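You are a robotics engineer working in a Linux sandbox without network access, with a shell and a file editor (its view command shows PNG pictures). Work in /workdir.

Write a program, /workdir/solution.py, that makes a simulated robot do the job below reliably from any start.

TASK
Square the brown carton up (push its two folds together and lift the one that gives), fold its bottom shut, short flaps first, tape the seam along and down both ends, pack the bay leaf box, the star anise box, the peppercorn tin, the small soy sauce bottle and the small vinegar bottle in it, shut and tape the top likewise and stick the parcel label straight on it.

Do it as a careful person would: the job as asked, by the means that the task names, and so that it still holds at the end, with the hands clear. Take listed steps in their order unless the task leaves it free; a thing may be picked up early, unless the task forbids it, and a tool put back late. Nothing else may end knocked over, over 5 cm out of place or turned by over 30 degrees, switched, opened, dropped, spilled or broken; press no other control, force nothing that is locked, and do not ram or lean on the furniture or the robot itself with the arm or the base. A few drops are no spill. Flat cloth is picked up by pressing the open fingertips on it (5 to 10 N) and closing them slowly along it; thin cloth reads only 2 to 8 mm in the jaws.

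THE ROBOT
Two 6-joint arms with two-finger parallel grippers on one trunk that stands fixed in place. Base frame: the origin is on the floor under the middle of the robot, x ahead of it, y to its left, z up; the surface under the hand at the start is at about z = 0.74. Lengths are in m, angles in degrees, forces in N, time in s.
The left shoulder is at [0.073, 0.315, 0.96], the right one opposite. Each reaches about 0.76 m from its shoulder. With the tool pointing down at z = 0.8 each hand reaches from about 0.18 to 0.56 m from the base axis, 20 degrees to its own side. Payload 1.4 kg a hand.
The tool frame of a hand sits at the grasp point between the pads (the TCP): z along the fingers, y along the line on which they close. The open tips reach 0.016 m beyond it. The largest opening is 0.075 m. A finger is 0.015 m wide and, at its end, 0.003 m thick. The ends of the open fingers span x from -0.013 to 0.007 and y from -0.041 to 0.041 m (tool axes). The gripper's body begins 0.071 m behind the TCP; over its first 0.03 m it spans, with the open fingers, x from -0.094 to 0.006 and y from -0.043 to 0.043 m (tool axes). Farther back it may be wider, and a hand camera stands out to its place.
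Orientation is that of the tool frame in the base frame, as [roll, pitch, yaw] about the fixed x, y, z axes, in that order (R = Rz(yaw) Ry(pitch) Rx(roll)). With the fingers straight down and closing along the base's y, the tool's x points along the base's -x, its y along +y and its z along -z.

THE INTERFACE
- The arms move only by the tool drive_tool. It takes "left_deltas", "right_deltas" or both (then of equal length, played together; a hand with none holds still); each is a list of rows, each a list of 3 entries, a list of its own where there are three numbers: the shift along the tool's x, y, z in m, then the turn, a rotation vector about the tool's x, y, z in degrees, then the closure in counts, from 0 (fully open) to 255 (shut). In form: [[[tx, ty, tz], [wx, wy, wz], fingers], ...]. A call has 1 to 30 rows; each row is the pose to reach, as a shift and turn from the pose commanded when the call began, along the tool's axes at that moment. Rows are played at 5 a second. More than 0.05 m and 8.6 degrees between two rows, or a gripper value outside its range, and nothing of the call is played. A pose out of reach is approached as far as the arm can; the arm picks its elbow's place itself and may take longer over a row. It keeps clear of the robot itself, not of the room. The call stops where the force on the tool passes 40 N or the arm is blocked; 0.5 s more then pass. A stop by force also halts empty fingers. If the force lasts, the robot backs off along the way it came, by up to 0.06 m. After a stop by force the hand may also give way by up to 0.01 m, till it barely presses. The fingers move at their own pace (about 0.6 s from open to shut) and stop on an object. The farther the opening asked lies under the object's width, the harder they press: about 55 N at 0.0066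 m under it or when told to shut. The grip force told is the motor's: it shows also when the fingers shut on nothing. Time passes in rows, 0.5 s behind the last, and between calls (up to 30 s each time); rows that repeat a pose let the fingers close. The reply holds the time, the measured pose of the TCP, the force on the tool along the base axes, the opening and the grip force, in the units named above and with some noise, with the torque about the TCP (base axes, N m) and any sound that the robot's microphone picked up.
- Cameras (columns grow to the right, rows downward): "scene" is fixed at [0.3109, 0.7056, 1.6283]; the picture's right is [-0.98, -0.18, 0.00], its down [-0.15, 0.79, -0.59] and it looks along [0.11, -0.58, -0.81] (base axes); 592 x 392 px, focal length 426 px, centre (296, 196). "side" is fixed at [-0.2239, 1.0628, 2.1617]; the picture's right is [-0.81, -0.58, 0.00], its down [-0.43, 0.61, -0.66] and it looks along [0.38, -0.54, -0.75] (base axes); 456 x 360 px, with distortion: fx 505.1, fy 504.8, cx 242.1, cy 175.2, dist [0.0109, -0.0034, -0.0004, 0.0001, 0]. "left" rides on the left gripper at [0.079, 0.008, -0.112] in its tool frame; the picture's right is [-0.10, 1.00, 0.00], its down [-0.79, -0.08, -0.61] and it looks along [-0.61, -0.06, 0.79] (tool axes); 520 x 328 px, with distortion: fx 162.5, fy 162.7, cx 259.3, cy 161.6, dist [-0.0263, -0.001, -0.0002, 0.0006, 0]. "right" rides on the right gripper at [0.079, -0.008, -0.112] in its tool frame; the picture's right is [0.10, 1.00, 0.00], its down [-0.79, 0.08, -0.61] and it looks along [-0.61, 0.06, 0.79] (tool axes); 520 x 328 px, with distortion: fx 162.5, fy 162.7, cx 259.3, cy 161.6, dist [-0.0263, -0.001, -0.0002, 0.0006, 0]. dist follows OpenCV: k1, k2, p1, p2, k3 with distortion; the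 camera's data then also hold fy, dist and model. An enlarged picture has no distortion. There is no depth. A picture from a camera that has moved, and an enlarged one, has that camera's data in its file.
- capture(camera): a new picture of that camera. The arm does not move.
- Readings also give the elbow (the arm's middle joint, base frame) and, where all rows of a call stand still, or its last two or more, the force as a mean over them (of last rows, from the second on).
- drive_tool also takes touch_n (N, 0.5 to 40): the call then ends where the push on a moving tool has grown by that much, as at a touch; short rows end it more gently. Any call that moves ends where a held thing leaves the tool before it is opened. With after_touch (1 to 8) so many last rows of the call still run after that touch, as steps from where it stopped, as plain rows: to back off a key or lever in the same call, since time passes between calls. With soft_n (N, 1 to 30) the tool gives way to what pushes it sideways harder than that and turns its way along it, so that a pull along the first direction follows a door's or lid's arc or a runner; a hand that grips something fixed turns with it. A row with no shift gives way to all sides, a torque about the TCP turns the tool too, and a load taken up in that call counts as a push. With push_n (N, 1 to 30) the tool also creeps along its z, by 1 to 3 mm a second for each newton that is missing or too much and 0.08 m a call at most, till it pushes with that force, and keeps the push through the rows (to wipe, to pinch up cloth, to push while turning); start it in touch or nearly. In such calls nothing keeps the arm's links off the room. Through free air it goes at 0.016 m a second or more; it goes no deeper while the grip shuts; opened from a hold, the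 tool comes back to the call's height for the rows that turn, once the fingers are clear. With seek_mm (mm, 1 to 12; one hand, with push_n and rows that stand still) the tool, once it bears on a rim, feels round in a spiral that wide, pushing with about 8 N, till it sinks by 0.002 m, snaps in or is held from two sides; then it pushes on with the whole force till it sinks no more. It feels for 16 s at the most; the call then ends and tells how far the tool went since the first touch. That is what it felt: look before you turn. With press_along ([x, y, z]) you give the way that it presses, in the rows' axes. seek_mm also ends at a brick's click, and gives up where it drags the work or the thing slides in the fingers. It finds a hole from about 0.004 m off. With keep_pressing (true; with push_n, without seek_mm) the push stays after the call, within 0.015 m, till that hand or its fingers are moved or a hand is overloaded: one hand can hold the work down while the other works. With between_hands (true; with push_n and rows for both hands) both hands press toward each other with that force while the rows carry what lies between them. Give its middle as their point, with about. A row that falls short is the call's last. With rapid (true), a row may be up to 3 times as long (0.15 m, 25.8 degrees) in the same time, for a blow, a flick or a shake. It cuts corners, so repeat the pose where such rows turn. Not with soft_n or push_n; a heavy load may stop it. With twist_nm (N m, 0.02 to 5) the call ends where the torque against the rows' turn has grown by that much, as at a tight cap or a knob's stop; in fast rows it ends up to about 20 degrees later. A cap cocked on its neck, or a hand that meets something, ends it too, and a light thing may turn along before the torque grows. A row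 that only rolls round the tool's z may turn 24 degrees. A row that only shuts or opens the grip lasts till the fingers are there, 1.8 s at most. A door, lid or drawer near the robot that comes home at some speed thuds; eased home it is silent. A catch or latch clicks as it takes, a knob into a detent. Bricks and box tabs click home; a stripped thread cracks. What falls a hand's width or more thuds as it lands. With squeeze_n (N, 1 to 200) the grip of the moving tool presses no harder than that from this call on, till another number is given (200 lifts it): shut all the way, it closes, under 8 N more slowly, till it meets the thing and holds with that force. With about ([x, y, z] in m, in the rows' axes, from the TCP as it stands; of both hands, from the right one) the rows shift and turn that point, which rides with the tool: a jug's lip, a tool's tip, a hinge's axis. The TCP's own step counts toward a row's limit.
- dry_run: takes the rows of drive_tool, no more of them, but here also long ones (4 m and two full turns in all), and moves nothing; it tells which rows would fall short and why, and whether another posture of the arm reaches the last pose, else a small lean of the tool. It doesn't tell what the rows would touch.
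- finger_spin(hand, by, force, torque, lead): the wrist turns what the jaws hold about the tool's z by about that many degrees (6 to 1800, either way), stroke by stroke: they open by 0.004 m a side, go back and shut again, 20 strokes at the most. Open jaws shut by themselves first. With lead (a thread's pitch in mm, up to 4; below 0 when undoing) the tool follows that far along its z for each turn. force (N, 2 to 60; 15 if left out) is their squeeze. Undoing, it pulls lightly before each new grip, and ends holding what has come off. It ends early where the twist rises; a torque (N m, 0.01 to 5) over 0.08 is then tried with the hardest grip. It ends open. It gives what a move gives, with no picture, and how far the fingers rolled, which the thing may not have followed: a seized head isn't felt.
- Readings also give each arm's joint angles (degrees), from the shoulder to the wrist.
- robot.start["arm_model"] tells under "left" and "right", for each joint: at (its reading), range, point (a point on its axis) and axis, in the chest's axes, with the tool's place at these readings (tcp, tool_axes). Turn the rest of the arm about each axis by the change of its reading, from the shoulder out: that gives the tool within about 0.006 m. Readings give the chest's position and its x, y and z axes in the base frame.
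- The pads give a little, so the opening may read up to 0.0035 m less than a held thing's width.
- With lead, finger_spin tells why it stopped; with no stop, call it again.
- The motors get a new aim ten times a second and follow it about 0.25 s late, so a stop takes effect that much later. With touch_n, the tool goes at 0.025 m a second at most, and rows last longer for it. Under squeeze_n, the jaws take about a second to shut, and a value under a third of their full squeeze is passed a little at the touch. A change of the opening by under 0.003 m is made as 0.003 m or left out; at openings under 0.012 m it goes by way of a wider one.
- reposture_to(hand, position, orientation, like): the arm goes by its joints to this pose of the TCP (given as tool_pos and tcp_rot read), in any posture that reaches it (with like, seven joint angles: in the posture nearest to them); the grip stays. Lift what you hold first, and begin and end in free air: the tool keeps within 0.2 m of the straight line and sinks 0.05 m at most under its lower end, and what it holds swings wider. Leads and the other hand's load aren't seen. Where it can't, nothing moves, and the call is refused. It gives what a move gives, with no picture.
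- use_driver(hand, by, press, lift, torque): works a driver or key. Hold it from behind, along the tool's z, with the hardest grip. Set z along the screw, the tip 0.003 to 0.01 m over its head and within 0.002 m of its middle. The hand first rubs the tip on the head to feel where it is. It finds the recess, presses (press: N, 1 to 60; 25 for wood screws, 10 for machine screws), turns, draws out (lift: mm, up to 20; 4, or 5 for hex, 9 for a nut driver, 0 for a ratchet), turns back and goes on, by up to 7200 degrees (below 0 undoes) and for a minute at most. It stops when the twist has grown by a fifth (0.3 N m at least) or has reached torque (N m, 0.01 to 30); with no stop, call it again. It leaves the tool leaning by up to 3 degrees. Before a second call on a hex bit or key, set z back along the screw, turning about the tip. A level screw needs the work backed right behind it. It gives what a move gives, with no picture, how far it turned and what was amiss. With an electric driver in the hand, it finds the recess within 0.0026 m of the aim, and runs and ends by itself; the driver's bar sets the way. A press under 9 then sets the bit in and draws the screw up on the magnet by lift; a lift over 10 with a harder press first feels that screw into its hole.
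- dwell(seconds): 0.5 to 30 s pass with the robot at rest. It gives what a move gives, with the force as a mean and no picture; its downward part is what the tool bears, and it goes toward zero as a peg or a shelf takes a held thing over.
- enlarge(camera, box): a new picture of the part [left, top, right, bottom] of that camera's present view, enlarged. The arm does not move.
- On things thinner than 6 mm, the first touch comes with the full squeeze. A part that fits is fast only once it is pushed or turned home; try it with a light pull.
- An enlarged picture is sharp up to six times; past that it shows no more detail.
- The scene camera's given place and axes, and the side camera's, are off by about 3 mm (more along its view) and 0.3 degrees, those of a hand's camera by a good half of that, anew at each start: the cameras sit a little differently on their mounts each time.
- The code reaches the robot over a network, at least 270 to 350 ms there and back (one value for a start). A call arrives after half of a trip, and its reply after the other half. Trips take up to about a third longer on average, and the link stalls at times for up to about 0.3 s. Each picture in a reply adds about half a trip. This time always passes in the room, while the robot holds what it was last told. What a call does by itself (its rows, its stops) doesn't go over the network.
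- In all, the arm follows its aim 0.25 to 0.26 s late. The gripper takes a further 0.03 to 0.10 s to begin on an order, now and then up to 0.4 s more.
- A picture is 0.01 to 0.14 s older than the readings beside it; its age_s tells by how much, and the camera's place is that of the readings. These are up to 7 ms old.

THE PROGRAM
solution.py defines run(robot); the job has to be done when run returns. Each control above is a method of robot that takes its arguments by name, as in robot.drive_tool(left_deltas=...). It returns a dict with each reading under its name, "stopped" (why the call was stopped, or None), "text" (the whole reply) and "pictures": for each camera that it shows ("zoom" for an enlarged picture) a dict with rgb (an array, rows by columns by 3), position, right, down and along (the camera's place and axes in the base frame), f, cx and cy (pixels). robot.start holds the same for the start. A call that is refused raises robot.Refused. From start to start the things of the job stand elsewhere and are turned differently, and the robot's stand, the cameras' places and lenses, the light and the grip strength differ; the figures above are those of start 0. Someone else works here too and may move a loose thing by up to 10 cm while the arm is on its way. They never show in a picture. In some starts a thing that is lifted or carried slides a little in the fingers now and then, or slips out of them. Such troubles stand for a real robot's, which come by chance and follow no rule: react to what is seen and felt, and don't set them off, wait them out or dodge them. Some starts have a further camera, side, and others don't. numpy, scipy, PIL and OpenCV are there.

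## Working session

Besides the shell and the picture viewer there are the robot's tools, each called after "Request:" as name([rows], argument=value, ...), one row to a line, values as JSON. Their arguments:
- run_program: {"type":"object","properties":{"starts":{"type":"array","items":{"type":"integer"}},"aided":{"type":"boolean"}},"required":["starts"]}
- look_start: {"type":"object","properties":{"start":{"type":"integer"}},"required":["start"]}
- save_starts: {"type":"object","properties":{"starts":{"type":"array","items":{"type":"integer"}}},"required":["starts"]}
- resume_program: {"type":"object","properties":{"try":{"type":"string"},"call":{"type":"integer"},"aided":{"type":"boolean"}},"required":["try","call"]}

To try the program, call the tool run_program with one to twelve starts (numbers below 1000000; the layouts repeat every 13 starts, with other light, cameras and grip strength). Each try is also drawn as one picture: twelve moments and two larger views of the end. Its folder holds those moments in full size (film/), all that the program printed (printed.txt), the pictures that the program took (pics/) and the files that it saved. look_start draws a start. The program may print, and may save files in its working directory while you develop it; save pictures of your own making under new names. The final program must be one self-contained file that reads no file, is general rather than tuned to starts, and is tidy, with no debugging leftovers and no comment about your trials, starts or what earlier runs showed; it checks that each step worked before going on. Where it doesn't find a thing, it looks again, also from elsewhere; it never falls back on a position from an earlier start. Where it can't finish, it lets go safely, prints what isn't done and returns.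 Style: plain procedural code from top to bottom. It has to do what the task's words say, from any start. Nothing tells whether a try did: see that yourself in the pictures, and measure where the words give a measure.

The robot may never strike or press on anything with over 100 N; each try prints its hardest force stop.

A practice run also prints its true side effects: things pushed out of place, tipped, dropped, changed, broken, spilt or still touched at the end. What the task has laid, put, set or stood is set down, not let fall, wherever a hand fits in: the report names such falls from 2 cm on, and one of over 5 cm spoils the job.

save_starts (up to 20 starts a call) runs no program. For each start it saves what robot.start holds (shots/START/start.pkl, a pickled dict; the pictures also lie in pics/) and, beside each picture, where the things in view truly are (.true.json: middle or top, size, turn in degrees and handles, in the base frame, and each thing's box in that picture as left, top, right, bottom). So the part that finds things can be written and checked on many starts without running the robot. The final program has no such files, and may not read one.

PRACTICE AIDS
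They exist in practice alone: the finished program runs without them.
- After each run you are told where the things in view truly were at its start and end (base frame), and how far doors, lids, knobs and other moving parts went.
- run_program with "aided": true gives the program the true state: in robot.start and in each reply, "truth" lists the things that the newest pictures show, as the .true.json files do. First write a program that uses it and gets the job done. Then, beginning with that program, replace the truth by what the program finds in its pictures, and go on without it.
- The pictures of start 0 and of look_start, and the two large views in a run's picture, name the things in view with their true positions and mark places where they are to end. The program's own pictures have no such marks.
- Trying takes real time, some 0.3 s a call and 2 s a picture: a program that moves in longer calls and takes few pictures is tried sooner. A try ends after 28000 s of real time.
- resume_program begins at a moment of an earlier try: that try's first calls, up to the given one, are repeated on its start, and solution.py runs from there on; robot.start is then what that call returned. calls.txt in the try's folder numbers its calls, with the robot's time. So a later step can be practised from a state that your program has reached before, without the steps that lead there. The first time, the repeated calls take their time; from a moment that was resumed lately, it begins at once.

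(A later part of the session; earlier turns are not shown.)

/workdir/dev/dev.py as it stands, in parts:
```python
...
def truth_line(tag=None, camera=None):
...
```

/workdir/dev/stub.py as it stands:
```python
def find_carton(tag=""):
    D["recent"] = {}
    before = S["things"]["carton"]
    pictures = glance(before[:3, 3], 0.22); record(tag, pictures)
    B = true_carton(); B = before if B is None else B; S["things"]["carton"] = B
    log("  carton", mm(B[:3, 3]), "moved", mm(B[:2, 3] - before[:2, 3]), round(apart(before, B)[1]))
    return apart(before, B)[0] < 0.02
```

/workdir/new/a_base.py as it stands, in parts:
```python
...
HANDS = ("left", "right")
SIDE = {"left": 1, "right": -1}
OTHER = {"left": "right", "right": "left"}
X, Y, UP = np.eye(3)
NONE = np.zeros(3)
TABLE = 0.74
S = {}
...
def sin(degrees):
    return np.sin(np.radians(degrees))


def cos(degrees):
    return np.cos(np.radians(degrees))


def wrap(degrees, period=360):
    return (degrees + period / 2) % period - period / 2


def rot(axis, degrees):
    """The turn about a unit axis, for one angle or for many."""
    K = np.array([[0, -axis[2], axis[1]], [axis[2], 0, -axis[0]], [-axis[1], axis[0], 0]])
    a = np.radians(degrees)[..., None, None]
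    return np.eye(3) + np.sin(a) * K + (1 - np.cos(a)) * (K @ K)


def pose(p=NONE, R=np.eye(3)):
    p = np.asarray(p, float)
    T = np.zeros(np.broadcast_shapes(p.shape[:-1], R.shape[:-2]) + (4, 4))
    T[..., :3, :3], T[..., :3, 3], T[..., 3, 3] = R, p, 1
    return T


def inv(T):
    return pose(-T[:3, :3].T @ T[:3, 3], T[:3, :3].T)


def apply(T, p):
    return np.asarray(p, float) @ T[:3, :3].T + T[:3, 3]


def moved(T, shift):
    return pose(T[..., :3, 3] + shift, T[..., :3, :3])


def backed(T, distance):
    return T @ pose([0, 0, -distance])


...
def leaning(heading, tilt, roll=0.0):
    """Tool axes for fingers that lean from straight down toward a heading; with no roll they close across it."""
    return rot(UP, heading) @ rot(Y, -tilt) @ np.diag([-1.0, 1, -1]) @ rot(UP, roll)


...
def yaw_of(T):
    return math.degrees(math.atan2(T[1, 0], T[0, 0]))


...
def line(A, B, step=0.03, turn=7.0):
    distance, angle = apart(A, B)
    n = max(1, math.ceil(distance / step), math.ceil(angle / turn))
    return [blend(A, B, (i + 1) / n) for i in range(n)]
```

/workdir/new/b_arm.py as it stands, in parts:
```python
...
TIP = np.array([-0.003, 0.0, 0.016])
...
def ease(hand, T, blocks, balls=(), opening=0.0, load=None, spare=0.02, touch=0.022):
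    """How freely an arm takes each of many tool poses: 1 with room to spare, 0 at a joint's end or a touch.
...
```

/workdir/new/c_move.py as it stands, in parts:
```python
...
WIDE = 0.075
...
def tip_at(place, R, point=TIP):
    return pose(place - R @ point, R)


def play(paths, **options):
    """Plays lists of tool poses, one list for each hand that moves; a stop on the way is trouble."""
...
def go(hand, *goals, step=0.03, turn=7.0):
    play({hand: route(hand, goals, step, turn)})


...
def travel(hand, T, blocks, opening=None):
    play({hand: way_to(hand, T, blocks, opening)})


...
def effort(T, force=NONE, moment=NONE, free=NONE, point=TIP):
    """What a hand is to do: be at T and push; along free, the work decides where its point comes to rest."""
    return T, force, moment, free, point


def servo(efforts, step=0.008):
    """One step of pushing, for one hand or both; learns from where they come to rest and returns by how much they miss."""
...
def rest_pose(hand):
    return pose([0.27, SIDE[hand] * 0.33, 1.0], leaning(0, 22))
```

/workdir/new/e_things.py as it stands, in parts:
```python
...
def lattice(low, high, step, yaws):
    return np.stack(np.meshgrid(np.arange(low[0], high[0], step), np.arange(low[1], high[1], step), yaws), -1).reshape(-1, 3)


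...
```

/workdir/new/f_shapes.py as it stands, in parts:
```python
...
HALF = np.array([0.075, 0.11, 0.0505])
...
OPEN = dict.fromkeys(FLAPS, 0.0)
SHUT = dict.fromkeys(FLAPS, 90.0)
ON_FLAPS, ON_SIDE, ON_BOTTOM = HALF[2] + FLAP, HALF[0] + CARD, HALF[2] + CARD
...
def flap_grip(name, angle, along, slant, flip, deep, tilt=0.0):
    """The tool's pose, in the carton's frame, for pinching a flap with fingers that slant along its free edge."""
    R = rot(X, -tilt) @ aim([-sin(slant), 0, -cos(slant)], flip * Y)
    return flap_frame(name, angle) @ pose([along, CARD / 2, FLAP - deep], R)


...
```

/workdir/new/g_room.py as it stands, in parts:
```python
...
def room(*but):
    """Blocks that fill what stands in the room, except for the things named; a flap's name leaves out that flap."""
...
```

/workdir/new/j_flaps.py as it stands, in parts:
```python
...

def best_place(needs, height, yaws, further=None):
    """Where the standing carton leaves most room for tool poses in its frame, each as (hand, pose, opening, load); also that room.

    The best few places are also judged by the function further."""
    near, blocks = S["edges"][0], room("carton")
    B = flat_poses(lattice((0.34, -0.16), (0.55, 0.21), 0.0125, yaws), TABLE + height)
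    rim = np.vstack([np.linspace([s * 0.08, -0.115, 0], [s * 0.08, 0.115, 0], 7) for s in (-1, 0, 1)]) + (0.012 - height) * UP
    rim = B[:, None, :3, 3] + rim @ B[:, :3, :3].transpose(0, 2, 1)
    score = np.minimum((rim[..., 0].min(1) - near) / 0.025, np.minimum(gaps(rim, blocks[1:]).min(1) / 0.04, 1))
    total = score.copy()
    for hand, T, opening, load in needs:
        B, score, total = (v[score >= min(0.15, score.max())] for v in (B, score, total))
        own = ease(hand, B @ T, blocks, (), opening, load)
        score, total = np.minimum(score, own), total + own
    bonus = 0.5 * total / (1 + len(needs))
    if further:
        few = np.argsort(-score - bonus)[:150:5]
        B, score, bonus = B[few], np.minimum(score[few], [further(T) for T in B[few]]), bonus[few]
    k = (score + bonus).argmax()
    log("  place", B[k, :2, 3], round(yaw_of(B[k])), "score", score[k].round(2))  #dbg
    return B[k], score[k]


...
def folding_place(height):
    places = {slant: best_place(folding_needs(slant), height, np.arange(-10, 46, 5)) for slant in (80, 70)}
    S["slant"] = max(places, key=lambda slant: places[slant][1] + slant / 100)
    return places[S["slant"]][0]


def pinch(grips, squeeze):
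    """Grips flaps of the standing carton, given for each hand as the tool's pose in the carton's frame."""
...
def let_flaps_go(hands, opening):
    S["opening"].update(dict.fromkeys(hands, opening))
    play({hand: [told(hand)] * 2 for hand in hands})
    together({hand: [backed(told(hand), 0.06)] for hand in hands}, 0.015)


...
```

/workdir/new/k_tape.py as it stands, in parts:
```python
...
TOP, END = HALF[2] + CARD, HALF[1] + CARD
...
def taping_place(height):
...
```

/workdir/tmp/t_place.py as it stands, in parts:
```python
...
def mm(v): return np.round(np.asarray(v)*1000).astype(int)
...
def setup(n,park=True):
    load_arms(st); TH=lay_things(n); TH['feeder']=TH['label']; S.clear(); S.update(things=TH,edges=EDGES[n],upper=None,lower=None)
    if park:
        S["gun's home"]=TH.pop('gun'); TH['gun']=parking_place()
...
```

```bash
cd /workdir; cat new/k_tape.py new/l_turn.py new/z_run.py dev/dev.py dev/stub.py; cat mk.py last.sh
```

```text
# ---------------------------------------------------------------- taping a seam

TOP, END = HALF[2] + CARD, HALF[1] + CARD
TAPE_DOWN = 0.058
GUN_WAY = [(-END - 0.035, TOP - TAPE_DOWN, 86), (-END - ROLLER_RADIUS, TOP + 0.02, 86), (0.0, TOP + ROLLER_RADIUS, 75),
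           (0.07, TOP + ROLLER_RADIUS, 40), (END + ROLLER_RADIUS, TOP, 40), (END + ROLLER_RADIUS, TOP - TAPE_DOWN, 40)]
STEADIES = np.array([tip_at([x, y, TOP], leaning(way, tilt, roll)) for x in (0.035, 0.048, 0.06) for y in (0.05, 0.01, -0.03) for way in (-120, -150)
                     for tilt in (38, 48) for roll in range(-180, 180, 30)])


def on_roof(above):
    """The left hand, in the carton's frame, with a fingertip on each long flap."""
    return tip_at([0, 0.08, TOP + above], aim([0, -sin(47), -cos(47)], X))


def gun_outline(B, *stop):
    T = B @ rolling(*stop) @ WORKING
    return np.vstack([outline("right", T), carried(B @ rolling(*stop), GUN_BALLS)])


def steadying(B):
    """The left hand's pose for holding the carton down beside the seam while the gun is at its left end, and the room it has."""
    balls = np.vstack([gun_outline(B, *stop) for stop in GUN_WAY[3:]])
    blocks = room("carton", "gun") + carton_blocks(B, SHUT, SHUT)
    score = np.min([ease("left", T, blocks, balls) for T in (B @ STEADIES, moved(B @ STEADIES, 0.04 * UP))], 0)
    k = (np.minimum(score, 0.65) + 0.2 * score + STEADIES[:, :2, 3] @ [-8, 2]).argmax()
    return STEADIES[k], score[k]


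def taping_place(height):
    load = carried(inv(WORKING), GUN_BALLS)
    needs = [("right", rolling(*stop) @ WORKING, 0.022, load) for stop in GUN_WAY[::-1]]
    needs += [("left", T, 0.045, None) for T in (on_roof(0), on_roof(0.09), backed(corner_grip("near", 46, S["slant"]), 0.06))]

    def between_hands(B):
        first = ease("left", B @ on_roof(0)[None], (), np.vstack([gun_outline(B, *stop) for stop in GUN_WAY[:3]]), 0.045)[0]
        log("     ", B[:2, 3], round(yaw_of(B)), first.round(2), steadying(B)[1].round(2)) if S.get("verbose") else None  #dbg
        return min(first, steadying(B)[1])

    return best_place(needs, height, np.arange(45, 71, 5), between_hands)[0]


def press_roof():
    """Presses both long flaps shut with the left hand, and keeps them so."""
    for _ in range(4):
        travel("left", S["things"]["carton"] @ on_roof(0.095), room(), WIDE)
        if find_carton("roof"):
            break
    B = S["things"]["carton"]
    go("left", B @ on_roof(0.065), step=0.015)
    for above, force, S["opening"]["left"] in ((0.055, 0, WIDE), (0.04, 2, WIDE), (0.03, 7, WIDE), (0.02, 11, 0.065), (0.01, 14, 0.055), (0, 17, 0.045), (0, 17, 0.045)):
        miss = servo({"left": effort(B @ on_roof(above), -force * UP, free=UP * (above == 0))})["left"]
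    log("  roof", mm(miss), truth_line("roof"))  #dbg
    if abs(miss[2]) > 0.012:
        raise Trouble("the long flaps do not lie flat")
    S["upper"] = dict(SHUT)


def roll_to(y, z, slope, way, force):
    """Takes the gun's roller to y and z over the seam, pushing along a way; returns the y and z where it has got to."""
    B = S["things"]["carton"]
    G, way = B @ rolling(y, z, slope), B[:3, :3] @ way
    T = G @ WORKING
    moment = np.cross(apply(G, ROLLER) - T[:3, 3], force * way)
    S["trim"]["right"] = S["trim"]["right"] - way * (way @ S["trim"]["right"])
    miss = servo({"right": effort(T, force * way, moment, way, apply(inv(WORKING), ROLLER))}, 0.012)["right"] @ B[:3, :3]
    log("  roll", mm([y, z]), round(slope), round(force, 1), "at", mm(miss + [0, y, z]), "trim", mm(S["trim"]["right"] @ B[:3, :3]), true_roller(), said())  #dbg
    return np.array([y, z]) + miss[1:]


def tape_seam():
    """Lays one strip of tape up the carton's right end, along the seam and down its left end."""
    lay = take_gun(WORKING)
    press_roof()
    B, low, rim, level = S["things"]["carton"], TOP - TAPE_DOWN, END + ROLLER_RADIUS, TOP + ROLLER_RADIUS
    travel("right", B @ rolling(*GUN_WAY[0]) @ WORKING, room())
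    for y in (-rim - 0.02, -rim - 0.008):
        roll_to(y, low, 86, NONE, 0)
    for force in (2, 5, 5):
        wall = roll_to(-rim, low, 86, Y, force)[0]
    for z in np.arange(low + 0.01, TOP + 0.04, 0.01):
        y = roll_to(wall, z, 86, Y, np.interp(z, [TOP - 0.03, TOP], [5, 3]))[0]
        if y > wall + 0.012:
            break
    for y in np.linspace(y, 0.0, 6):
        roll_to(y, level, np.interp(y, [-0.1, -0.03], [86, 75]), -UP, 5)
    truth_line("half")  #dbg
    go("left", here("left"), backed(here("left"), 0.1), step=0.015)
    travel("left", rest_pose("left"), room(), 0.0)
    for y in np.linspace(0.0, 0.07, 5)[1:]:
        top = roll_to(y, level, np.interp(y, [0, 0.07], [75, 40]), -UP, 5)[1]
    hold = B @ steadying(B)[0]
    travel("left", moved(hold, 0.04 * UP), room())
    for above, force in ((0.015, 0), (0, 6), (0, 16)):
        servo({"left": effort(moved(hold, above * UP), -force * UP, free=UP * (above == 0))})
    for y in np.arange(0.085, rim + 0.04, 0.008):
        wall, z = roll_to(y, top, 40, -UP, 3.5)
        if z < top - 0.008:
            break
    truth_line("edge")  #dbg
    for z in np.linspace(z, top - level + low, 6):
        wall = roll_to(wall, z, 40, -Y, 4.5)[0]
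    truth_line("down")  #dbg
    for slope in (48, 56, 64):
        roll_to(wall, z, slope, -Y, 4.5)
    truth_line("cut")  #dbg
    roll_to(wall + 0.02, z, 50, NONE, 0)
    go("left", here("left"), backed(here("left"), 0.08), step=0.015)
    travel("left", rest_pose("left"), room())
    go("right", B @ rolling(wall + 0.03, TOP + 0.07, 50) @ WORKING, step=0.015)
    lay_gun(lay, WORKING)
    truth_line("taped"); shot("taped", "scene", radius=0.16); shot("taped", "side", radius=0.16)  #dbg


# ---------------------------------------------------------------- turning the carton over

CLASP_GAP = 0.06
CLASPS = [(slant, way, flip) for slant in (15, 25, 35, 45) for way in range(0, 360, 15) for flip in (1, -1)]


def clasps(out):
    """Tool poses, in the carton's frame, with both open fingertips on the middle of the wall that faces a way."""
    poses = []
    for slant, way, flip in CLASPS:
        lean = rot(out, way) @ UP
        poses.append(tip_at(out * (HALF + CARD + 0.009 * sin(slant)), aim(sin(slant) * lean - cos(slant) * out, flip * np.cross(out, lean))))
    return np.array(poses)


def plan_clasp(path, out):
    """For each hand the best pose on a wall, the left hand's facing a way, to take the carton along a path; also the least room."""
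    blocks, own, grips, least = room("carton"), carton_blocks(pose(), S["upper"], S["lower"]), {}, 1
    for hand in HANDS:
        options = clasps(SIDE[hand] * out)
        stops = [(B, options) for B in path[::max(1, len(path) // 5)] + path[-1:]] + [(B, moved(options, SIDE[hand] * 0.03 * out)) for B in (path[0], path[-1])]
        score = np.min([ease(hand, B @ T, blocks + [(back @ inv(B), half) for back, half in own], (), CLASP_GAP) for B, T in stops], 0)
        k = (np.minimum(score, 0.6) + 0.3 * score - np.array(CLASPS)[:, 0] / 150).argmax()
        grips[hand], least = options[k], min(least, score[k])
        if S.get("verbose"): log("   ", hand, CLASPS[k], score[k].round(2))  #dbg
    return grips, least


def lowest(R):
    """How far the carton reaches below its middle when it is turned so."""
    corners = [apply(F, corner) for F, low, high in panels(S["upper"], S["lower"]).values() for corner in itertools.product(*zip(low, high))]
    return -(np.array(corners) @ R[2]).min()


def tumble(B, xy, yaw, tip, lift=0.015):
    """Poses of the carton from B to a place, where its x axis points along yaw and it has been tipped about that axis."""
    path = []
    for s in np.linspace(0, 1, 31):
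        share = np.clip(1.2 * s - 0.1, 0, 1)
        R = rot(UP, share * wrap(yaw - yaw_of(B))) @ B[:3, :3] @ rot(X, share * tip)
        path.append(pose([*(B[:2, 3] + share * (xy - B[:2, 3])), TABLE + lowest(R) + lift * min(1, 10 * s, 10 - 10 * s)], R))
    return path


def carry(path, out, grips, force):
    """Clasps the carton between both hands, takes it along a path and lets it go."""
    def clear_of(B):
        return {hand: B @ moved(grips[hand], SIDE[hand] * 0.03 * out) for hand in HANDS}

    def pressing(B, push):
        return {hand: pushing(hand, B @ grips[hand], -SIDE[hand] * push * B[:3, :3] @ out) for hand in HANDS}

    for hand, T in clear_of(path[0]).items():
        travel(hand, T, room(), CLASP_GAP)
    if not find_carton("clasp"):
        return False
    B = S["things"]["carton"]
    for off in (0.02, 0.008, 0.004):
        servo({hand: effort(B @ moved(grips[hand], SIDE[hand] * off * out)) for hand in HANDS})
    for push in (2, force):
        together({hand: [moved(T, S["trim"][hand])] for hand, T in pressing(B, push).items()}, 0.006)
    log("  clasped", *[mm((inv(B) @ here(hand))[:3, 3] - grips[hand][:3, 3]) for hand in HANDS], truth_line("clasped"))  #dbg
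    grips = {hand: pose((inv(B) @ here(hand))[:3, 3], grips[hand][:3, :3]) for hand in HANDS}
    steps = [pressing(blend(B @ inv(path[0]) @ T, T, i / (len(path) - 1)), force) for i, T in enumerate(path)]
    for part in (steps[:5], steps[5:15], steps[15:26], steps[26:]):
        play({hand: [step[hand] for step in part] for hand in HANDS})
        log("  carried", *[mm(here(hand)[:3, 3] - part[-1][hand][:3, 3]) for hand in HANDS], truth_line("carried"))  #dbg
    S["things"]["carton"] = B = path[-1]
    together({hand: [moved(T, -0.004 * UP)] for hand, T in pressing(B, force).items()}, 0.004)
    together({hand: [moved(B @ grips[hand], -0.004 * UP), T] for hand, T in clear_of(B).items()}, 0.008)
    log("  set down", mm(B[:3, 3]), truth_line("set down"))  #dbg
    return True


def turn_over():
    find_carton("turn")
    for _ in range(2):
        path = tumble(S["things"]["carton"], np.array([0.45, -0.06]), 75, 90)
        grips, least = plan_clasp(path, X)
        log("  plan", least)  #dbg
        carry(path, X, grips, 8)


# ---------------------------------------------------------------- the job

STEPS = [
    ("look at the table", survey),
    ("lay the tape gun ready", park_gun),
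    ("square the carton up", square_up),
    ("stand the carton on its top flaps", lambda: stand_up(ON_FLAPS)),
    ("fold its bottom flaps", lambda: fold_flaps(ON_FLAPS)),
    ("tape its bottom", tape_seam),
    ("turn it over", turn_over),
]


def let_go():
    pass


def run(robot):
    begin(robot)
    for n, (what, step) in enumerate(STEPS):
        if skip(n):  #dbg
            continue  #dbg
        try:
            step()
        except (Trouble, robot.Refused) as trouble:
            failed(trouble)  #dbg
            print(f"Stopped: {trouble}. Not done: " + "; ".join(what for what, _ in STEPS[n:]) + ".")
            let_go()
            return
        checkpoint(n)  #dbg
    print("The carton is packed, taped and labelled.")
# ---------------------------------------------------------------- development only
import pickle, copy, os, time, traceback
np.set_printoptions(precision=3, suppress=True, linewidth=220)
LOG = open("log.txt", "w"); SHOTS = []; D = dict(truth={}, fresh={}, shift=np.zeros(3), n=0, kept=[])
def mm(v): return np.round(np.asarray(v) * 1000).astype(int) if np.ndim(v) else round(v * 1000)
def log(*a):
    print(" ".join(" ".join(str(x) for x in a).split()).replace("[ ", "["), file=LOG, flush=True)
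def said(): return " ".join(l for l in S["reply"]["text"].split("\n") if not l.startswith(("left", "right", "chest", "time")))
def after_call(paths):
    s = said()
    if s and s not in ("heard: rip",) and "roll_to" not in [f.name for f in traceback.extract_stack()]: log("   said", S["reply"]["time_s"], s[:200])
    D["rips"] = D.get("rips", 0) + s.count("rip")
def note(reply):
    D["fresh"] = {t["name"]: t for t in reply.get("truth") or []}; D["truth"].update(D["fresh"]); D["recent"] = {**D.get("recent", {}), **D["fresh"]}
def after_look(reply, picture): note(reply)
def aided(): return bool(D["truth"])
TRUE_NAMES = {"gun": "red tape gun", "label": "parcel label", "carton": "brown carton"}
def true_miss(name, T):
    t = D["truth"].get(TRUE_NAMES.get(name, name))
    if not t: return ""
    e = T[:2, 3] - t["centre"][:2]
    if name == "carton" and not S["upper"]: D["shift"] = np.r_[e, 0]
    return f"miss {mm(e)} {wrap(yaw_of(T) - t['yaw'] - 90 * (name == 'carton')):.0f}"
def keep(tag, im):
    im = cv2.resize(np.ascontiguousarray(im[..., ::-1]), (520, 344), interpolation=cv2.INTER_AREA)
    cv2.putText(im, tag, (4, 16), cv2.FONT_HERSHEY_SIMPLEX, 0.55, (0, 255, 255), 2); SHOTS.append(im)
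    k = (len(SHOTS) - 1) // 9 * 9; ims = SHOTS[k:k + 9]; n = 3 if len(ims) > 4 else 2
    ims = ims + [np.zeros_like(im)] * (-len(ims) % n)
    cv2.imwrite(f"m{k//9}.jpg", np.vstack([np.hstack(ims[i:i + n]) for i in range(0, len(ims), n)]), [1, 88])
def shot(tag, camera=None, place=None, radius=0.2):
    camera = camera or list(S["whole"])[-1]
    camera = camera if camera in HANDS or camera in S["whole"] else "scene"
    place = S["things"]["carton"][:3, 3] + 0.03 * UP if place is None else place
    picture = look(camera, place, radius); keep(tag, picture["rgb"]); return picture
def peek(camera="scene"): note(S["robot"].capture(camera=camera))
def true_carton():
    """The carton's pose from the truth, shifted into the program's own frame; its way up is what the program believes."""
    B, f = S["things"]["carton"], D["recent"]
    t = f.get("brown carton inside")
    if abs(B[2, 2]) > 0.9 and t:
        xy, yaw = np.array(t["top"][:2]), t["yaw"] + 90; mine = yaw_of(B)
    elif abs(B[2, 1]) > 0.9 and t:
        return pose([*(np.array(t["top"][:2]) + D["shift"][:2] - 0.045 * B[:2, 2]), B[2, 3]], B[:3, :3])
    elif abs(B[2, 0]) > 0.9 and "brown carton" in f:
        t = f["brown carton"]; xy, yaw = np.array(t["centre"][:2]), t["yaw"] + 90; mine = math.degrees(math.atan2(-B[1, 2], -B[0, 2]))
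    else: return None
    return pose([*(xy + D["shift"][:2]), B[2, 3]], rot(UP, wrap(yaw - mine, 180)) @ B[:3, :3])
def truth_line(tag=None, camera=None):
    if not (aided() and CHATTY): return ""
    D["recent"] = {}
    shot(tag, camera) if tag else peek()
    f = D["recent"]; t = f.get("brown carton inside") or f.get("brown carton"); s = ""
    if t: s = f"c={mm(np.array((t.get('top') or t['centre'])) + D['shift'])} y={t['yaw'] + 90:.0f} t={f.get('brown carton', {}).get('tilt', '')} "
    for n in ("left", "right", "back"):
        if f"brown carton {n} wall" in f: s += f"{n[0]}w={f[f'brown carton {n} wall']['now']:.0f} "; break
    for end in ("bottom", "top"):
        s += end[0].upper() + ":" + ",".join(f"{n[0]}{f[k]['now']:.0f}" for n in ("left", "right", "front", "back") for k in [f"brown carton {n} {end} flap"] if k in f) + " "
    return s
def record(tag, pictures):
    D["n"] += 1
    pickle.dump(dict(tag=tag, pictures=[{k: v for k, v in p.items() if k != "colours"} for p in pictures], truth=D["recent"], shift=D["shift"], true=true_carton() if aided() and S["upper"] else None, all=D["truth"],
                     S={k: S.get(k) for k in ("things", "upper", "lower", "edges", "wood")}), open(f"rec{D['n']:02d}.pkl", "wb"))
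def skip(n):
    if n == 0 and RESUME:
        robot = S["robot"]; state, arm, read, d = pickle.load(open(f"/workdir/runs/{RESUME[0]}/ck{RESUME[1]}.pkl", "rb"))
        S.update(state, robot=robot); ARM.update(arm); READ.update(read); D.update(d, n=0)
    if n == 0 and not RESUME: note(S["robot"].start)
    return bool(RESUME) and n <= RESUME[1] or n > LAST
def checkpoint(n):
    wait(0.5); log(f"CHECK {n} {STEPS[n][0]} t={S['reply']['time_s']} cpu={time.process_time():.0f}")
    pickle.dump(({k: v for k, v in S.items() if k not in ("robot", "last seen in")}, ARM, READ, D), open(f"ck{n}.pkl", "wb"))
def failed(trouble):
    log("FAILED", trouble, traceback.format_exc().split("\n")[-12:-2:2])
    if "carton" in S["things"]:
        for camera in S["whole"]: shot("failed", camera, radius=0.3)
_load_arms = load_arms
def load_arms(start):
    if RESUME:
        state, arm, read, d = pickle.load(open(f"/workdir/runs/{RESUME[0]}/ck{RESUME[1]}.pkl", "rb")); ARM.update(arm); READ.update(read)
    else: _load_arms(start)
def true_roller():
    if not (aided() and CHATTY): return ""
    D["recent"] = {}; peek(list(S["whole"])[-1]); t = D["recent"].get("red tape gun"); B = true_carton()
    if not t or B is None: return ""
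    G = here("right") @ inv(WORKING); c = np.array(t["centre"]); d = np.array(t["handles"][0]) - c
    R = Rot.align_vectors([unit(d), G[:3, 2]], [unit([-0.094, -0.017, 0]), [0, 0, 1]], [100, 1])[0].as_matrix()
    return f"true {mm(apply(inv(B), c + D['shift'] + R @ ROLLER))} box {mm(apply(inv(S['things']['carton']), B[:3, 3])[:2])}"
def find_carton(tag=""):
    D["recent"] = {}
    before = S["things"]["carton"]
    pictures = glance(before[:3, 3], 0.22); record(tag, pictures)
    B = true_carton(); B = before if B is None else B; S["things"]["carton"] = B
    log("  carton", mm(B[:3, 3]), "moved", mm(B[:2, 3] - before[:2, 3]), round(apart(before, B)[1]))
    return apart(before, B)[0] < 0.02
#!/usr/bin/env python3
"""mk.py [-r try ckpt] [-l last] [-q] [extra files]  |  mk.py final"""
import sys,glob,re,py_compile
a=sys.argv[1:]; resume=None; last=99; chatty=True; extra=[]
final=a==['final']
while a and not final:
    x=a.pop(0)
    if x=='-r': resume=(glob.glob('/workdir/runs/'+a.pop(0)+'*')[0].split('/')[-1],int(a.pop(0)))
    elif x=='-l': last=int(a.pop(0))
    elif x=='-q': chatty=False
    else: extra.append(x)
src=''.join(open(f).read() for f in sorted(glob.glob('/workdir/new/[a-y]_*.py'))); run=open('/workdir/new/z_run.py').read()
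if final: out=''.join(l for l in (src+run).splitlines(True) if '#dbg' not in l)
else: out=src+f'RESUME={resume!r}; LAST={last}; CHATTY={chatty}\n'+open('/workdir/dev/dev.py').read()+run+''.join(open(f).read() for f in extra)
open('/workdir/solution.py','w').write(out); py_compile.compile('/workdir/solution.py',doraise=True)
if resume:
    t=re.search(rf'CHECK {resume[1]} .* t=([\d.]+)',open(f'/workdir/runs/{resume[0]}/log.txt').read()).group(1)
    print(resume[0],[l.strip() for l in open(f'/workdir/runs/{resume[0]}/calls.txt') if abs(float(l.split()[1])-float(t))<0.11])
#!/bin/bash
d=$(ls -d /workdir/runs/* | sort -V | tail -1); echo $d; cat $d/log.txt; rm -f /workdir/tmp/m?.jpg; cp $d/m*.jpg /workdir/tmp/ 2>/dev/null; tail -n 5 $d/printed.txt | cut -c1-300; date +%T
```

```bash
cd /workdir; cat runs/078*/log.txt | cut -c1-200; cat tmp/nl.py; sed -n 1,40p tmp/t_place.py
```

```text
carton [470 -88 866] moved [6 -3] 2
plan 0.646994062291254
carton [470 -88 866] moved [0 0] 0
clasped [-6 2 0] [6 1 3] c=[469 -90 913] y=58 t=90 lw=90 B:l92,r90,f90,b90 T:f1,b0
carried [22 20 -6] [-10 -28 -35] c=[470 -92 929] y=60 t=90 lw=90 B:l92,r90,f90,b90 T:f1,b0
carried [19 21 -23] [-2 -15 -9] c=[415 -47 926] y=67 t=106 rw=90 B:l91,r90,f90,b90 T:f1,b1
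carried [15 19 12] [-1 -26 -6] c=[411 -56 920] y=80 t=102 rw=90 B:l91,r90,f90,b90 T:r0,f1
carried [19 13 44] [-5 -32 -6] c=[410 -58 915] y=79 t=97 rw=90 B:l91,r90,f90,b90 T:r0,f1
set down [450 -60 854] c=[406 -60 911] y=76 t=90 rw=90 B:r90,f90,b90 T:r0,f1,b3
plan 0.7251243700056927
carton [363 -48 854] moved [-87 12] 0
CHECK 6 turn it over t=860.7 cpu=3
import glob,pickle,json,sys,time,os
for f in sorted(glob.glob('/workdir/new/[a-y]_*.py')): exec(compile(open(f).read(),f,'exec'))
np.set_printoptions(precision=3,suppress=True,linewidth=220)
log=print
st=pickle.load(open('/workdir/shots/0/start.pkl','rb')); load_arms(st)
def layout(n):
    D={}
    for f in glob.glob(f'/workdir/shots/{n}/pics/*.true.json'):
        for t in json.load(open(f))['things']: D[t['name']]=t
    if 'brown carton' not in D:
        t=D['brown carton inside']; D['brown carton']=dict(centre=list(np.round(np.array(t['top'])+rot(UP,t['yaw']+90)@[0.044,0,-0.076],3)),yaw=t['yaw'])
    return D
def rawpic(path):
    c=json.load(open(path.replace('.png','.json'))); c={k:(np.array(v) if isinstance(v,list) else v) for k,v in c.items()}
    c['rgb']=cv2.imread(path)[...,::-1].copy(); return c
LAY=pickle.load(open('/workdir/tmp/L.pkl','rb'))
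def lay_things(n):
    D=LAY[n]; t=D['brown carton']; C=placed(*t['centre'][:2],TABLE,t['yaw']+90); TH={'carton':C}
    g=D.get('red tape gun'); TH['gun']=placed(*g['centre'][:2],GUN_LYING,g['yaw']) if g else C@placed(0,-0.345,0.029,0)
    l=D['parcel label']; TH['label']=placed(*l['centre'][:2],0.815,l['yaw'])
    TH['board']=pickle.load(open('/workdir/tmp/boards.pkl','rb'))[n]
    for k,gd in GOODS.items():
        if k in D: TH[k]=placed(*D[k]['centre'][:2],0.744+gd['size'][2]/2,D[k]['yaw'])
    return TH
def lay_blocks(TH,but=()):
    bl=[block(pose(),[0.2,-1,0.6],[1.2,1,TABLE]),block(TH['label'],[-0.06,-0.03,-0.075],[0.06,0.087,0.0]),block(TH['label'],[-0.038,-0.057,-0.002],[0.038,0,0.0]),block(TH['board'],[-0.16,-0.21,-0.05],[0.16,0.21,0.003])]
    bl[-1]=block(TH['board'],[-0.212,0,-0.1],[0.212,0.305,0.003])
    if 'gun' not in but: bl+=gun_blocks(TH['gun'])
    return bl+[block(TH[k],-g['size']/2,g['size']/2) for k,g in GOODS.items() if k in TH and k not in but]
def mm(v): return np.round(np.asarray(v)*1000).astype(int)
def resume(run,n):
    state,arm,read,d=pickle.load(open(glob.glob(f'/workdir/runs/{run}*/ck{n}.pkl')[0],'rb')); S.update(state); ARM.update(arm); READ.update(read)
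def why(hand,T,blocks,balls=(),opening=0.0,load=None):
    q,r,links=postures(ARM[hand],T[None]); own=hand_balls(opening)
    if load is not None: own=np.vstack([own,load])
    P=np.vstack([apply(T,own[:,:3]),links[0]]); R=np.r_[own[:,3],LINK_RADII]; out=[]
    for i,b in enumerate(list(blocks)+TRUNK):
        g=gaps(P,[b])-R; out.append((g.min(),f'block{i}',g.argmin()))
    for i,b in enumerate(balls):
        g=np.linalg.norm(P-b[:3],axis=1)-R-b[3]; out.append((g.min(),f'ball{i}',g.argmin()))
    return f"q={q[0].round()} room={r[0]:.0f} "+' '.join(f"{n}:{g*1000:.0f}@{('link%d'%(k-len(own))) if k>=len(own) else mm(own[k,:3])}" for g,n,k in sorted(out)[:3])
exec(open('/workdir/tmp/tb.py').read().split("if __name__")[0])
def mm(v): return np.round(np.asarray(v)*1000).astype(int)
if not os.path.exists('tmp/edges.pkl'):
    pickle.dump([table_edges([p for p in shotpics(n) if p['camera'] not in HANDS]) for n in range(13)],open('tmp/edges.pkl','wb'))
EDGES=pickle.load(open('tmp/edges.pkl','rb'))
def setup(n,park=True):
    load_arms(st); TH=lay_things(n); TH['feeder']=TH['label']; S.clear(); S.update(things=TH,edges=EDGES[n],upper=None,lower=None)
    if park:
        S["gun's home"]=TH.pop('gun'); TH['gun']=parking_place()
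if __name__=='__main__':
  for n in range(13):
    t=time.time(); print(n,np.round(EDGES[n],2)); setup(n); folding_place(ON_FLAPS)
    for k in GOODS: S['things'].pop(k)
    folding_place(ON_BOTTOM); print('   t',round(time.time()-t,1))
```

```bash
cd /workdir; cp new/l_turn.py exp/l_turn_clasp.py
cat > new/l_turn.py <<'EOF'


# ---------------------------------------------------------------- turning the carton over

PIVOT, HEEL = np.array([0.0, 0.078, HALF[2] - 0.018]), np.array([0.0, 0.003 - HALF[1], -ON_FLAPS])
REACH = np.linalg.norm(PIVOT - HEEL)
ON_END = pose([0, 0, END - ON_FLAPS], rot(X, 90))


def nips(hand):
    """Tool poses, in a level frame on the axis that the carton swings about, with a corner of the lower pad on a long wall and the other finger above it."""
    s, poses, corners = SIDE[hand], [], []
    for skew, tilt, roll in itertools.product((-45, -30, -15, 15, 30, 45), (50, 60, 70), (-105, -90, -75, 75, 90, 105)):
        R = leaning(90 + 90 * s + skew, tilt, roll)
        if WIDE * abs(R[2, 1]) > 0.056 and abs(R[0, 0]) > 0.24:
            corners.append(TIP + [-0.01 * s * np.sign(R[0, 0]), -WIDE / 2 * np.sign(R[2, 1]), 0])
            poses.append(tip_at(s * ON_SIDE * X, R, corners[-1]))
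    return np.array(poses), np.array(corners)


def swing(B, then):
    """The way of that level frame, for a carton that stands at B and is to lie on its end where it would stand at then."""
    first, heel = B @ pose(PIVOT), apply(then @ ON_END, HEEL) * (X + Y) + TABLE * UP
    arc = [pose(heel + REACH * (cos(a) * UP - sin(a) * then[:3, 1]), then[:3, :3]) for a in np.linspace(0, math.degrees(math.acos((PIVOT[1] + END - 0.004) / REACH)), 7)]
    top = moved(first, (TABLE + REACH + 0.012 - first[2, 3]) * UP)
    return [first] + line(first, top, 0.02) + line(top, moved(arc[0], 0.012 * UP), 0.03, 8.0) + arc[1:]


def upturned(B):
    return B @ pose(NONE, rot(X, 180))


def tumble(B, W, n):
    """Poses of the carton, just clear of the table, from lying on an end to standing at W."""
    corners = np.array(list(itertools.product([0], [-END, END], [-ON_BOTTOM, ON_FLAPS])))
    path = []
    for s in np.linspace(0, 1, n):
        R = rot(UP, s * wrap(yaw_of(W) - yaw_of(B))) @ B[:3, :3] @ rot(X, 90 * s)
        path.append(pose([*(B[:2, 3] + s * (W[:2, 3] - B[:2, 3])), TABLE + 0.015 - (corners @ R[2]).min()], R))
    return path


END_GRIPS = np.array([flap_grip(name, 0, along, slant, flip, 0.02) for name in ("far", "near") for along in (-0.06, -0.02, 0.02, 0.06) for slant in range(-45, 46, 15) for flip in (1, -1)])


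def end_grip(B, W):
    """The room, the hand and its pose on a long flap for standing the carton up from its end."""
    blocks, path = room("carton"), tumble(B, W, 5)
    stops = [B @ END_GRIPS, backed(B @ END_GRIPS, 0.06), backed(W @ END_GRIPS, 0.06)] + [T @ END_GRIPS for T in path[1:]]
    score = np.array([np.min([ease(hand, T, blocks, (), 0.045) for T in stops], 0) for hand in HANDS])
    h, k = np.unravel_index((np.minimum(score, 0.7) + 0.1 * score - 2 * np.abs(END_GRIPS[:, 1, 3]) + 0.2 * np.abs(END_GRIPS[:, 2, 2])).argmax(), score.shape)
    return score[h, k], HANDS[h], END_GRIPS[k]


def plan_swing(B, W):
    """Where the standing carton is best laid on its end, and for each hand its pose and the corner of its pad."""
    blocks, options = room("carton"), {}
    for hand in HANDS:
        poses, corners = nips(hand)
        score = np.min([ease(hand, B @ pose(PIVOT + shift) @ poses, blocks, (), WIDE) for shift in (0.03 * SIDE[hand] * X, NONE, 0.1 * UP)], 0)
        options[hand] = [v[score > min(0.5, score.max() - 0.1)] for v in (poses, corners, score)]

    def judge(then):
        way = swing(B, then)
        scores = {hand: np.min([first] + [ease(hand, T @ poses, blocks, (), WIDE) for T in way[-7::3]], 0) for hand, (poses, _, first) in options.items()}
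        return scores

    def further(then):
        return min(*[score.max() for score in judge(then).values()], end_grip(upturned(then @ ON_END), W)[0])

    last = inv(B) @ swing(B, B)[-1]
    then = best_place([(hand, last @ options[hand][0], WIDE, None) for hand in HANDS], ON_FLAPS, np.arange(50, 101, 10), further, 0.025)[0]
    return then, {hand: [v[score.argmax()] for v in options[hand][:2]] for hand, score in judge(then).items()}


def lay_on_end(W):
    """Nips the carton high up between two pads, lifts it so that it swings, and lowers it onto its right end."""
    for _ in range(4):
        then, grips = plan_swing(S["things"]["carton"], W)
        for hand, (T, _) in grips.items():
            travel(hand, S["things"]["carton"] @ pose(PIVOT + 0.035 * SIDE[hand] * X + 0.01 * UP) @ T, room(), WIDE)
        if find_carton("nip"):
            break
    way = swing(S["things"]["carton"], then)

    def nip(F, force, off=0.0):
        out = {hand: SIDE[hand] * F[:3, 0] for hand in HANDS}
        misses = servo({hand: effort(moved(F @ T, off * out[hand]), -force * out[hand], np.cross(F[:3, :3] @ T[:3, :3] @ corner, -force * out[hand]), out[hand] * (force > 0), corner)
                        for hand, (T, corner) in grips.items()}, 0.012)
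        log("  nip", mm(F[:3, 3]), force, *[mm(m @ F[:3, :3]) for m in misses.values()], truth_line("nip" if force and len(S.setdefault("n", [])) % 3 == 0 else None)); S.setdefault("n", []).append(0)  #dbg

    for force, off in ((0, 0.02), (0, 0.01), (0, 0.006), (3, 0), (8, 0)):
        nip(way[0], force, off)
    for F in way[1:]:
        nip(F, 8)
    for force, off in ((3, 0), (0, 0.01), (0, 0.04)):
        nip(way[-1], force, off)
    S["things"]["carton"], S["upper"], S["lower"] = upturned(then @ ON_END), dict(OPEN), dict(SHUT)


def stand_from_end(W):
    """Pinches a long flap of the carton that lies on its end, and stands it at W."""
    find_carton("on end")
    score, hand, grip = end_grip(S["things"]["carton"], W)
    log("  end grip", hand, round(score, 2), mm(grip[:3, 3]), grip[:3, 2])  #dbg
    travel(OTHER[hand], rest_pose(OTHER[hand]), room())
    pinch({hand: grip}, 55)
    play({hand: [T @ grip for T in tumble(S["things"]["carton"], W, 25)]})
    log("  in air", truth_line("in air"))  #dbg
    go(hand, moved(W @ grip, -0.003 * UP), step=0.004)
    S["things"]["carton"] = W
    let_flaps_go([hand], 0.03)
    log("  stood", mm(W[:3, 3]), round(yaw_of(W)), truth_line("stood"))  #dbg


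def turn_over():
    find_carton("turn")
    W = folding_place(ON_BOTTOM)
    lay_on_end(W)
    stand_from_end(W)
EOF
python - <<'EOF'
import re
p='/workdir/new/j_flaps.py'; s=open(p).read()
s=s.replace('def best_place(needs, height, yaws, further=None):','def best_place(needs, height, yaws, further=None, step=0.0125):')
s=s.replace('lattice((0.34, -0.16), (0.55, 0.21), 0.0125, yaws)','lattice((0.34, -0.16), (0.55, 0.21), step, yaws)')
s=s.replace('''        own = ease(hand, B @ T, blocks, (), opening, load)
''','''        own = np.max([ease(hand, B @ one, blocks, (), opening, load) for one in T.reshape(-1, 4, 4)], 0)
''')
s=s.replace('each as (hand, pose, opening, load); also that room.','each as (hand, pose or a choice of poses, opening, load); also that room.')
open(p,'w').write(s)
EOF
cat > tmp/t_turn.py <<'EOF'
exec(open('/workdir/tmp/t_place.py').read().split("if __name__=='__main__':\n  for")[0])
log=lambda *a:None
for n in range(13):
    t=time.time(); setup(n); folding_place(ON_FLAPS); B=taping_place(ON_FLAPS); S['things']['carton']=B; S['upper']=dict(SHUT); S['lower']=dict(OPEN)
    W=folding_place(ON_BOTTOM); t1=time.time()
    then,grips=plan_swing(B,W); way=swing(B,then)
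    sc=[min(ease(h,np.array(way)@T,room('carton'),(),WIDE)) for h,(T,c) in grips.items()]
    e=end_grip(upturned(then@ON_END),W)
    print(n,mm(B[:2,3]),round(yaw_of(B)),'then',mm(then[:2,3]),round(yaw_of(then)),np.round(sc,2),[T[:3,2].round(1) for T,c in grips.values()],'| W',mm(W[:2,3]),round(yaw_of(W)),round(e[0],2),e[1],mm(e[2][:2,3]),e[2][1,2].round(2),'t',round(time.time()-t1))
EOF
time python tmp/t_turn.py
```

```text
0 [ 490 -148] 45 then [ 490 -160] 80 [0.85 0.9 ] [array([-0.7, -0.7, -0.3]), array([ 0.7, -0.2, -0.6])] | W [503 -97] 5 0.74 right [-77  20] 0.71 t 1
1 [ 478 -135] 45 then [490 -85] 80 [0.84 0.88] [array([-0.7, -0.7, -0.3]), array([ 0.7, -0.2, -0.6])] | W [503 -97] 5 0.72 right [-77  20] 0.71 t 1
2 [ 503 -110] 45 then [ 490 -160] 80 [0.82 0.92] [array([-0.7, -0.7, -0.3]), array([ 0.7, -0.2, -0.6])] | W [503 -97] 5 0.74 right [-77  20] 0.71 t 1
3 [453 -97] 55 then [440 190] 100 [1.  0.8] [array([-0.5, -0.5, -0.6]), array([ 0.5, -0.5, -0.6])] | W [503 -97] 5 0.67 right [-77  60] 0.5 t 1
4 [ 440 -160] 45 then [440 -60] 100 [0.93 0.8 ] [array([-0.6, -0.6, -0.5]), array([ 0.7, -0.2, -0.6])] | W [ 465 -135] 0 0.69 right [-77 -20] 0.71 t 1
5 [ 453 -160] 45 then [440 -60] 90 [0.87 0.82] [array([-0.6, -0.6, -0.5]), array([ 0.7, -0.2, -0.6])] | W [503 -97] 5 0.66 right [-77 -20] 0.71 t 1
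6 [ 453 -160] 45 then [ 440 -135] 100 [0.87 0.78] [array([-0.6, -0.6, -0.5]), array([ 0.7, -0.4, -0.6])] | W [ 465 -135] 0 0.7 right [-77 -20] 0.71 t 1
7 [465   3] 70 then [465  90] 80 [1. 1.] [array([-0.5, -0.5, -0.6]), array([ 0.7, -0.2, -0.6])] | W [ 465 -135] 0 0.68 right [-77  20] 0.71 t 1
8 [ 478 -135] 45 then [ 365 -110] 90 [0.8  0.81] [array([-0.7, -0.7, -0.3]), array([ 0.7, -0.2, -0.6])] | W [ 478 -110] 0 0.57 right [-77 -60] 0.71 t 1
9 [ 503 -110] 50 then [ 490 -160] 70 [0.86 0.96] [array([-0.7, -0.7, -0.3]), array([ 0.7, -0.2, -0.6])] | W [503 -97] 5 0.74 right [-77  20] 0.71 t 1
10 [ 453 -160] 45 then [ 465 -160] 100 [0.87 0.75] [array([-0.6, -0.6, -0.5]), array([ 0.7, -0.4, -0.6])] | W [503 -97] 5 0.71 right [-77  20] 0.71 t 1
11 [465 -60] 60 then [465  65] 100 [0.97 0.89] [array([-0.5, -0.5, -0.6]), array([ 0.7, -0.4, -0.6])] | W [503 -97] 5 0.69 right [-77  20] 0.71 t 1
12 [ 465 -148] 45 then [465 -85] 60 [0.86 0.98] [array([-0.7, -0.7, -0.3]), array([ 0.7,  0.2, -0.6])] | W [503 -97] 5 0.72 right [-77  20] 0.71 t 1
real	1m23.571s
user	1m45.583s
sys	0m1.340s
```

```bash
cd /workdir; ./mk.py -r 077 5 dev/stub.py
```

```text
077_start0 ['387 797.4 s dwell']
```

Request:
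resume_program(try="077_start0", call=387, aided=true)

```text
start 0: the program ran to its end; ended at 945 s after 119 calls; force stops 0; side effects: none; picture: runs/079_start0/film.png
truly, at the start (base frame, m): brown carton middle [0.419, 0.047, 0.742], turned -91.0 degrees; bay leaf box middle [0.67, 0.404, 0.76], turned 139.0 degrees; brown carton inside top [0.375, 0.048, 0.818], turned -91.0 degrees; star anise box middle [0.585, 0.306, 0.764], turned 139.0 degrees; peppercorn tin middle [0.497, 0.33, 0.772], turned 139.0 degrees; small soy sauce bottle middle [0.633, 0.49, 0.784], turned 139.0 degrees; small vinegar bottle middle [0.564, 0.41, 0.784], turned 139.0 degrees; parcel label middle [0.461, -0.459, 0.815], turned -94.0 degrees; label feeder middle [0.487, -0.461, 0.777], turned -94.0 degrees; red tape gun middle [0.469, -0.287, 0.769], turned -4.0 degrees; brown carton right bottom flap middle [0.33, -0.136, 0.744], turned to -0.0 degrees (shut 90.0, open 0.0); brown carton back bottom flap middle [0.327, -0.101, 0.751], turned to 0.0 degrees (shut 90.0, open 0.0); brown carton back wall middle [0.416, -0.103, 0.751], turned to 178.0 degrees (shut 90.0, open 0.0); brown carton back top flap middle [0.504, -0.105, 0.751], turned to 0.0 degrees (shut 90.0, open 0.0)
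truly, at the end (base frame, m): brown carton middle [0.528, -0.206, 0.853], turned 85.0 degrees; bay leaf box middle [0.67, 0.404, 0.76], turned 139.0 degrees; star anise box middle [0.585, 0.306, 0.764], turned 139.0 degrees; peppercorn tin middle [0.497, 0.33, 0.772], turned 139.0 degrees; small soy sauce bottle middle [0.633, 0.49, 0.784], turned 139.0 degrees; small vinegar bottle middle [0.564, 0.41, 0.784], turned 139.0 degrees; parcel label middle [0.461, -0.459, 0.815], turned -94.0 degrees; brown carton front top flap middle [0.44, -0.198, 0.853], turned to 0.3 degrees (shut 90.0, open 0.0); brown carton left top flap middle [0.453, -0.123, 0.951], turned to 22.1 degrees (shut 90.0, open 0.0); brown carton back top flap middle [0.452, -0.046, 0.854], turned to 0.6 degrees (shut 90.0, open 0.0); brown carton right top flap middle [0.45, -0.121, 0.743], turned to 1.2 degrees (shut 90.0, open 0.0); brown carton left wall middle [0.535, -0.13, 0.965], turned to 89.6 degrees (shut 90.0, open 0.0); brown carton back wall middle [0.541, -0.052, 0.854], turned to 90.4 degrees (shut 90.0, open 0.0); brown carton right wall middle [0.535, -0.128, 0.742], turned to 89.6 degrees (shut 90.0, open 0.0); brown carton front bottom flap middle [0.582, -0.172, 0.854], turned to 90.0 degrees (shut 90.0, open 0.0); brown carton left bottom flap middle [0.581, -0.134, 0.927], turned to 89.7 degrees (shut 90.0, open 0.0)
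truly, parts that move: brown carton right bottom flap turns from 90 (shut) to 0 (open) degrees: -0 at the start, -0 to 89.8 on the way, 89.7 at the end; brown carton back bottom flap turns from 90 (shut) to 0 (open) degrees: 0 at the start, 0 to 89.9 on the way, 89.8 at the end; brown carton back wall turns from 90 (shut) to 0 (open) degrees: 178 at the start, 90.4 to 178 on the way, 90.4 at the end; brown carton back top flap turns from 90 (shut) to 0 (open) degrees: 0 at the start, 0 to 0.6 on the way, 0.6 at the end; brown carton left wall turns from 90 (shut) to 0 (open) degrees: 89.6 at the start, 89.6 to 89.6 on the way, 89.6 at the end; brown carton left bottom flap turns from 90 (shut) to 0 (open) degrees: 91.6 at the start, 89.7 to 91.6 on the way, 89.7 at the end; brown carton left top flap turns from 90 (shut) to 0 (open) degrees: 0.1 at the start, 0.1 to 22.6 on the way, 22.1 at the end; brown carton front bottom flap turns from 90 (shut) to 0 (open) degrees: 90.2 at the start, 90 to 90.2 on the way, 90 at the end
Stopped: a flap of the carton could not be gripped. Not done: turn it over.
```

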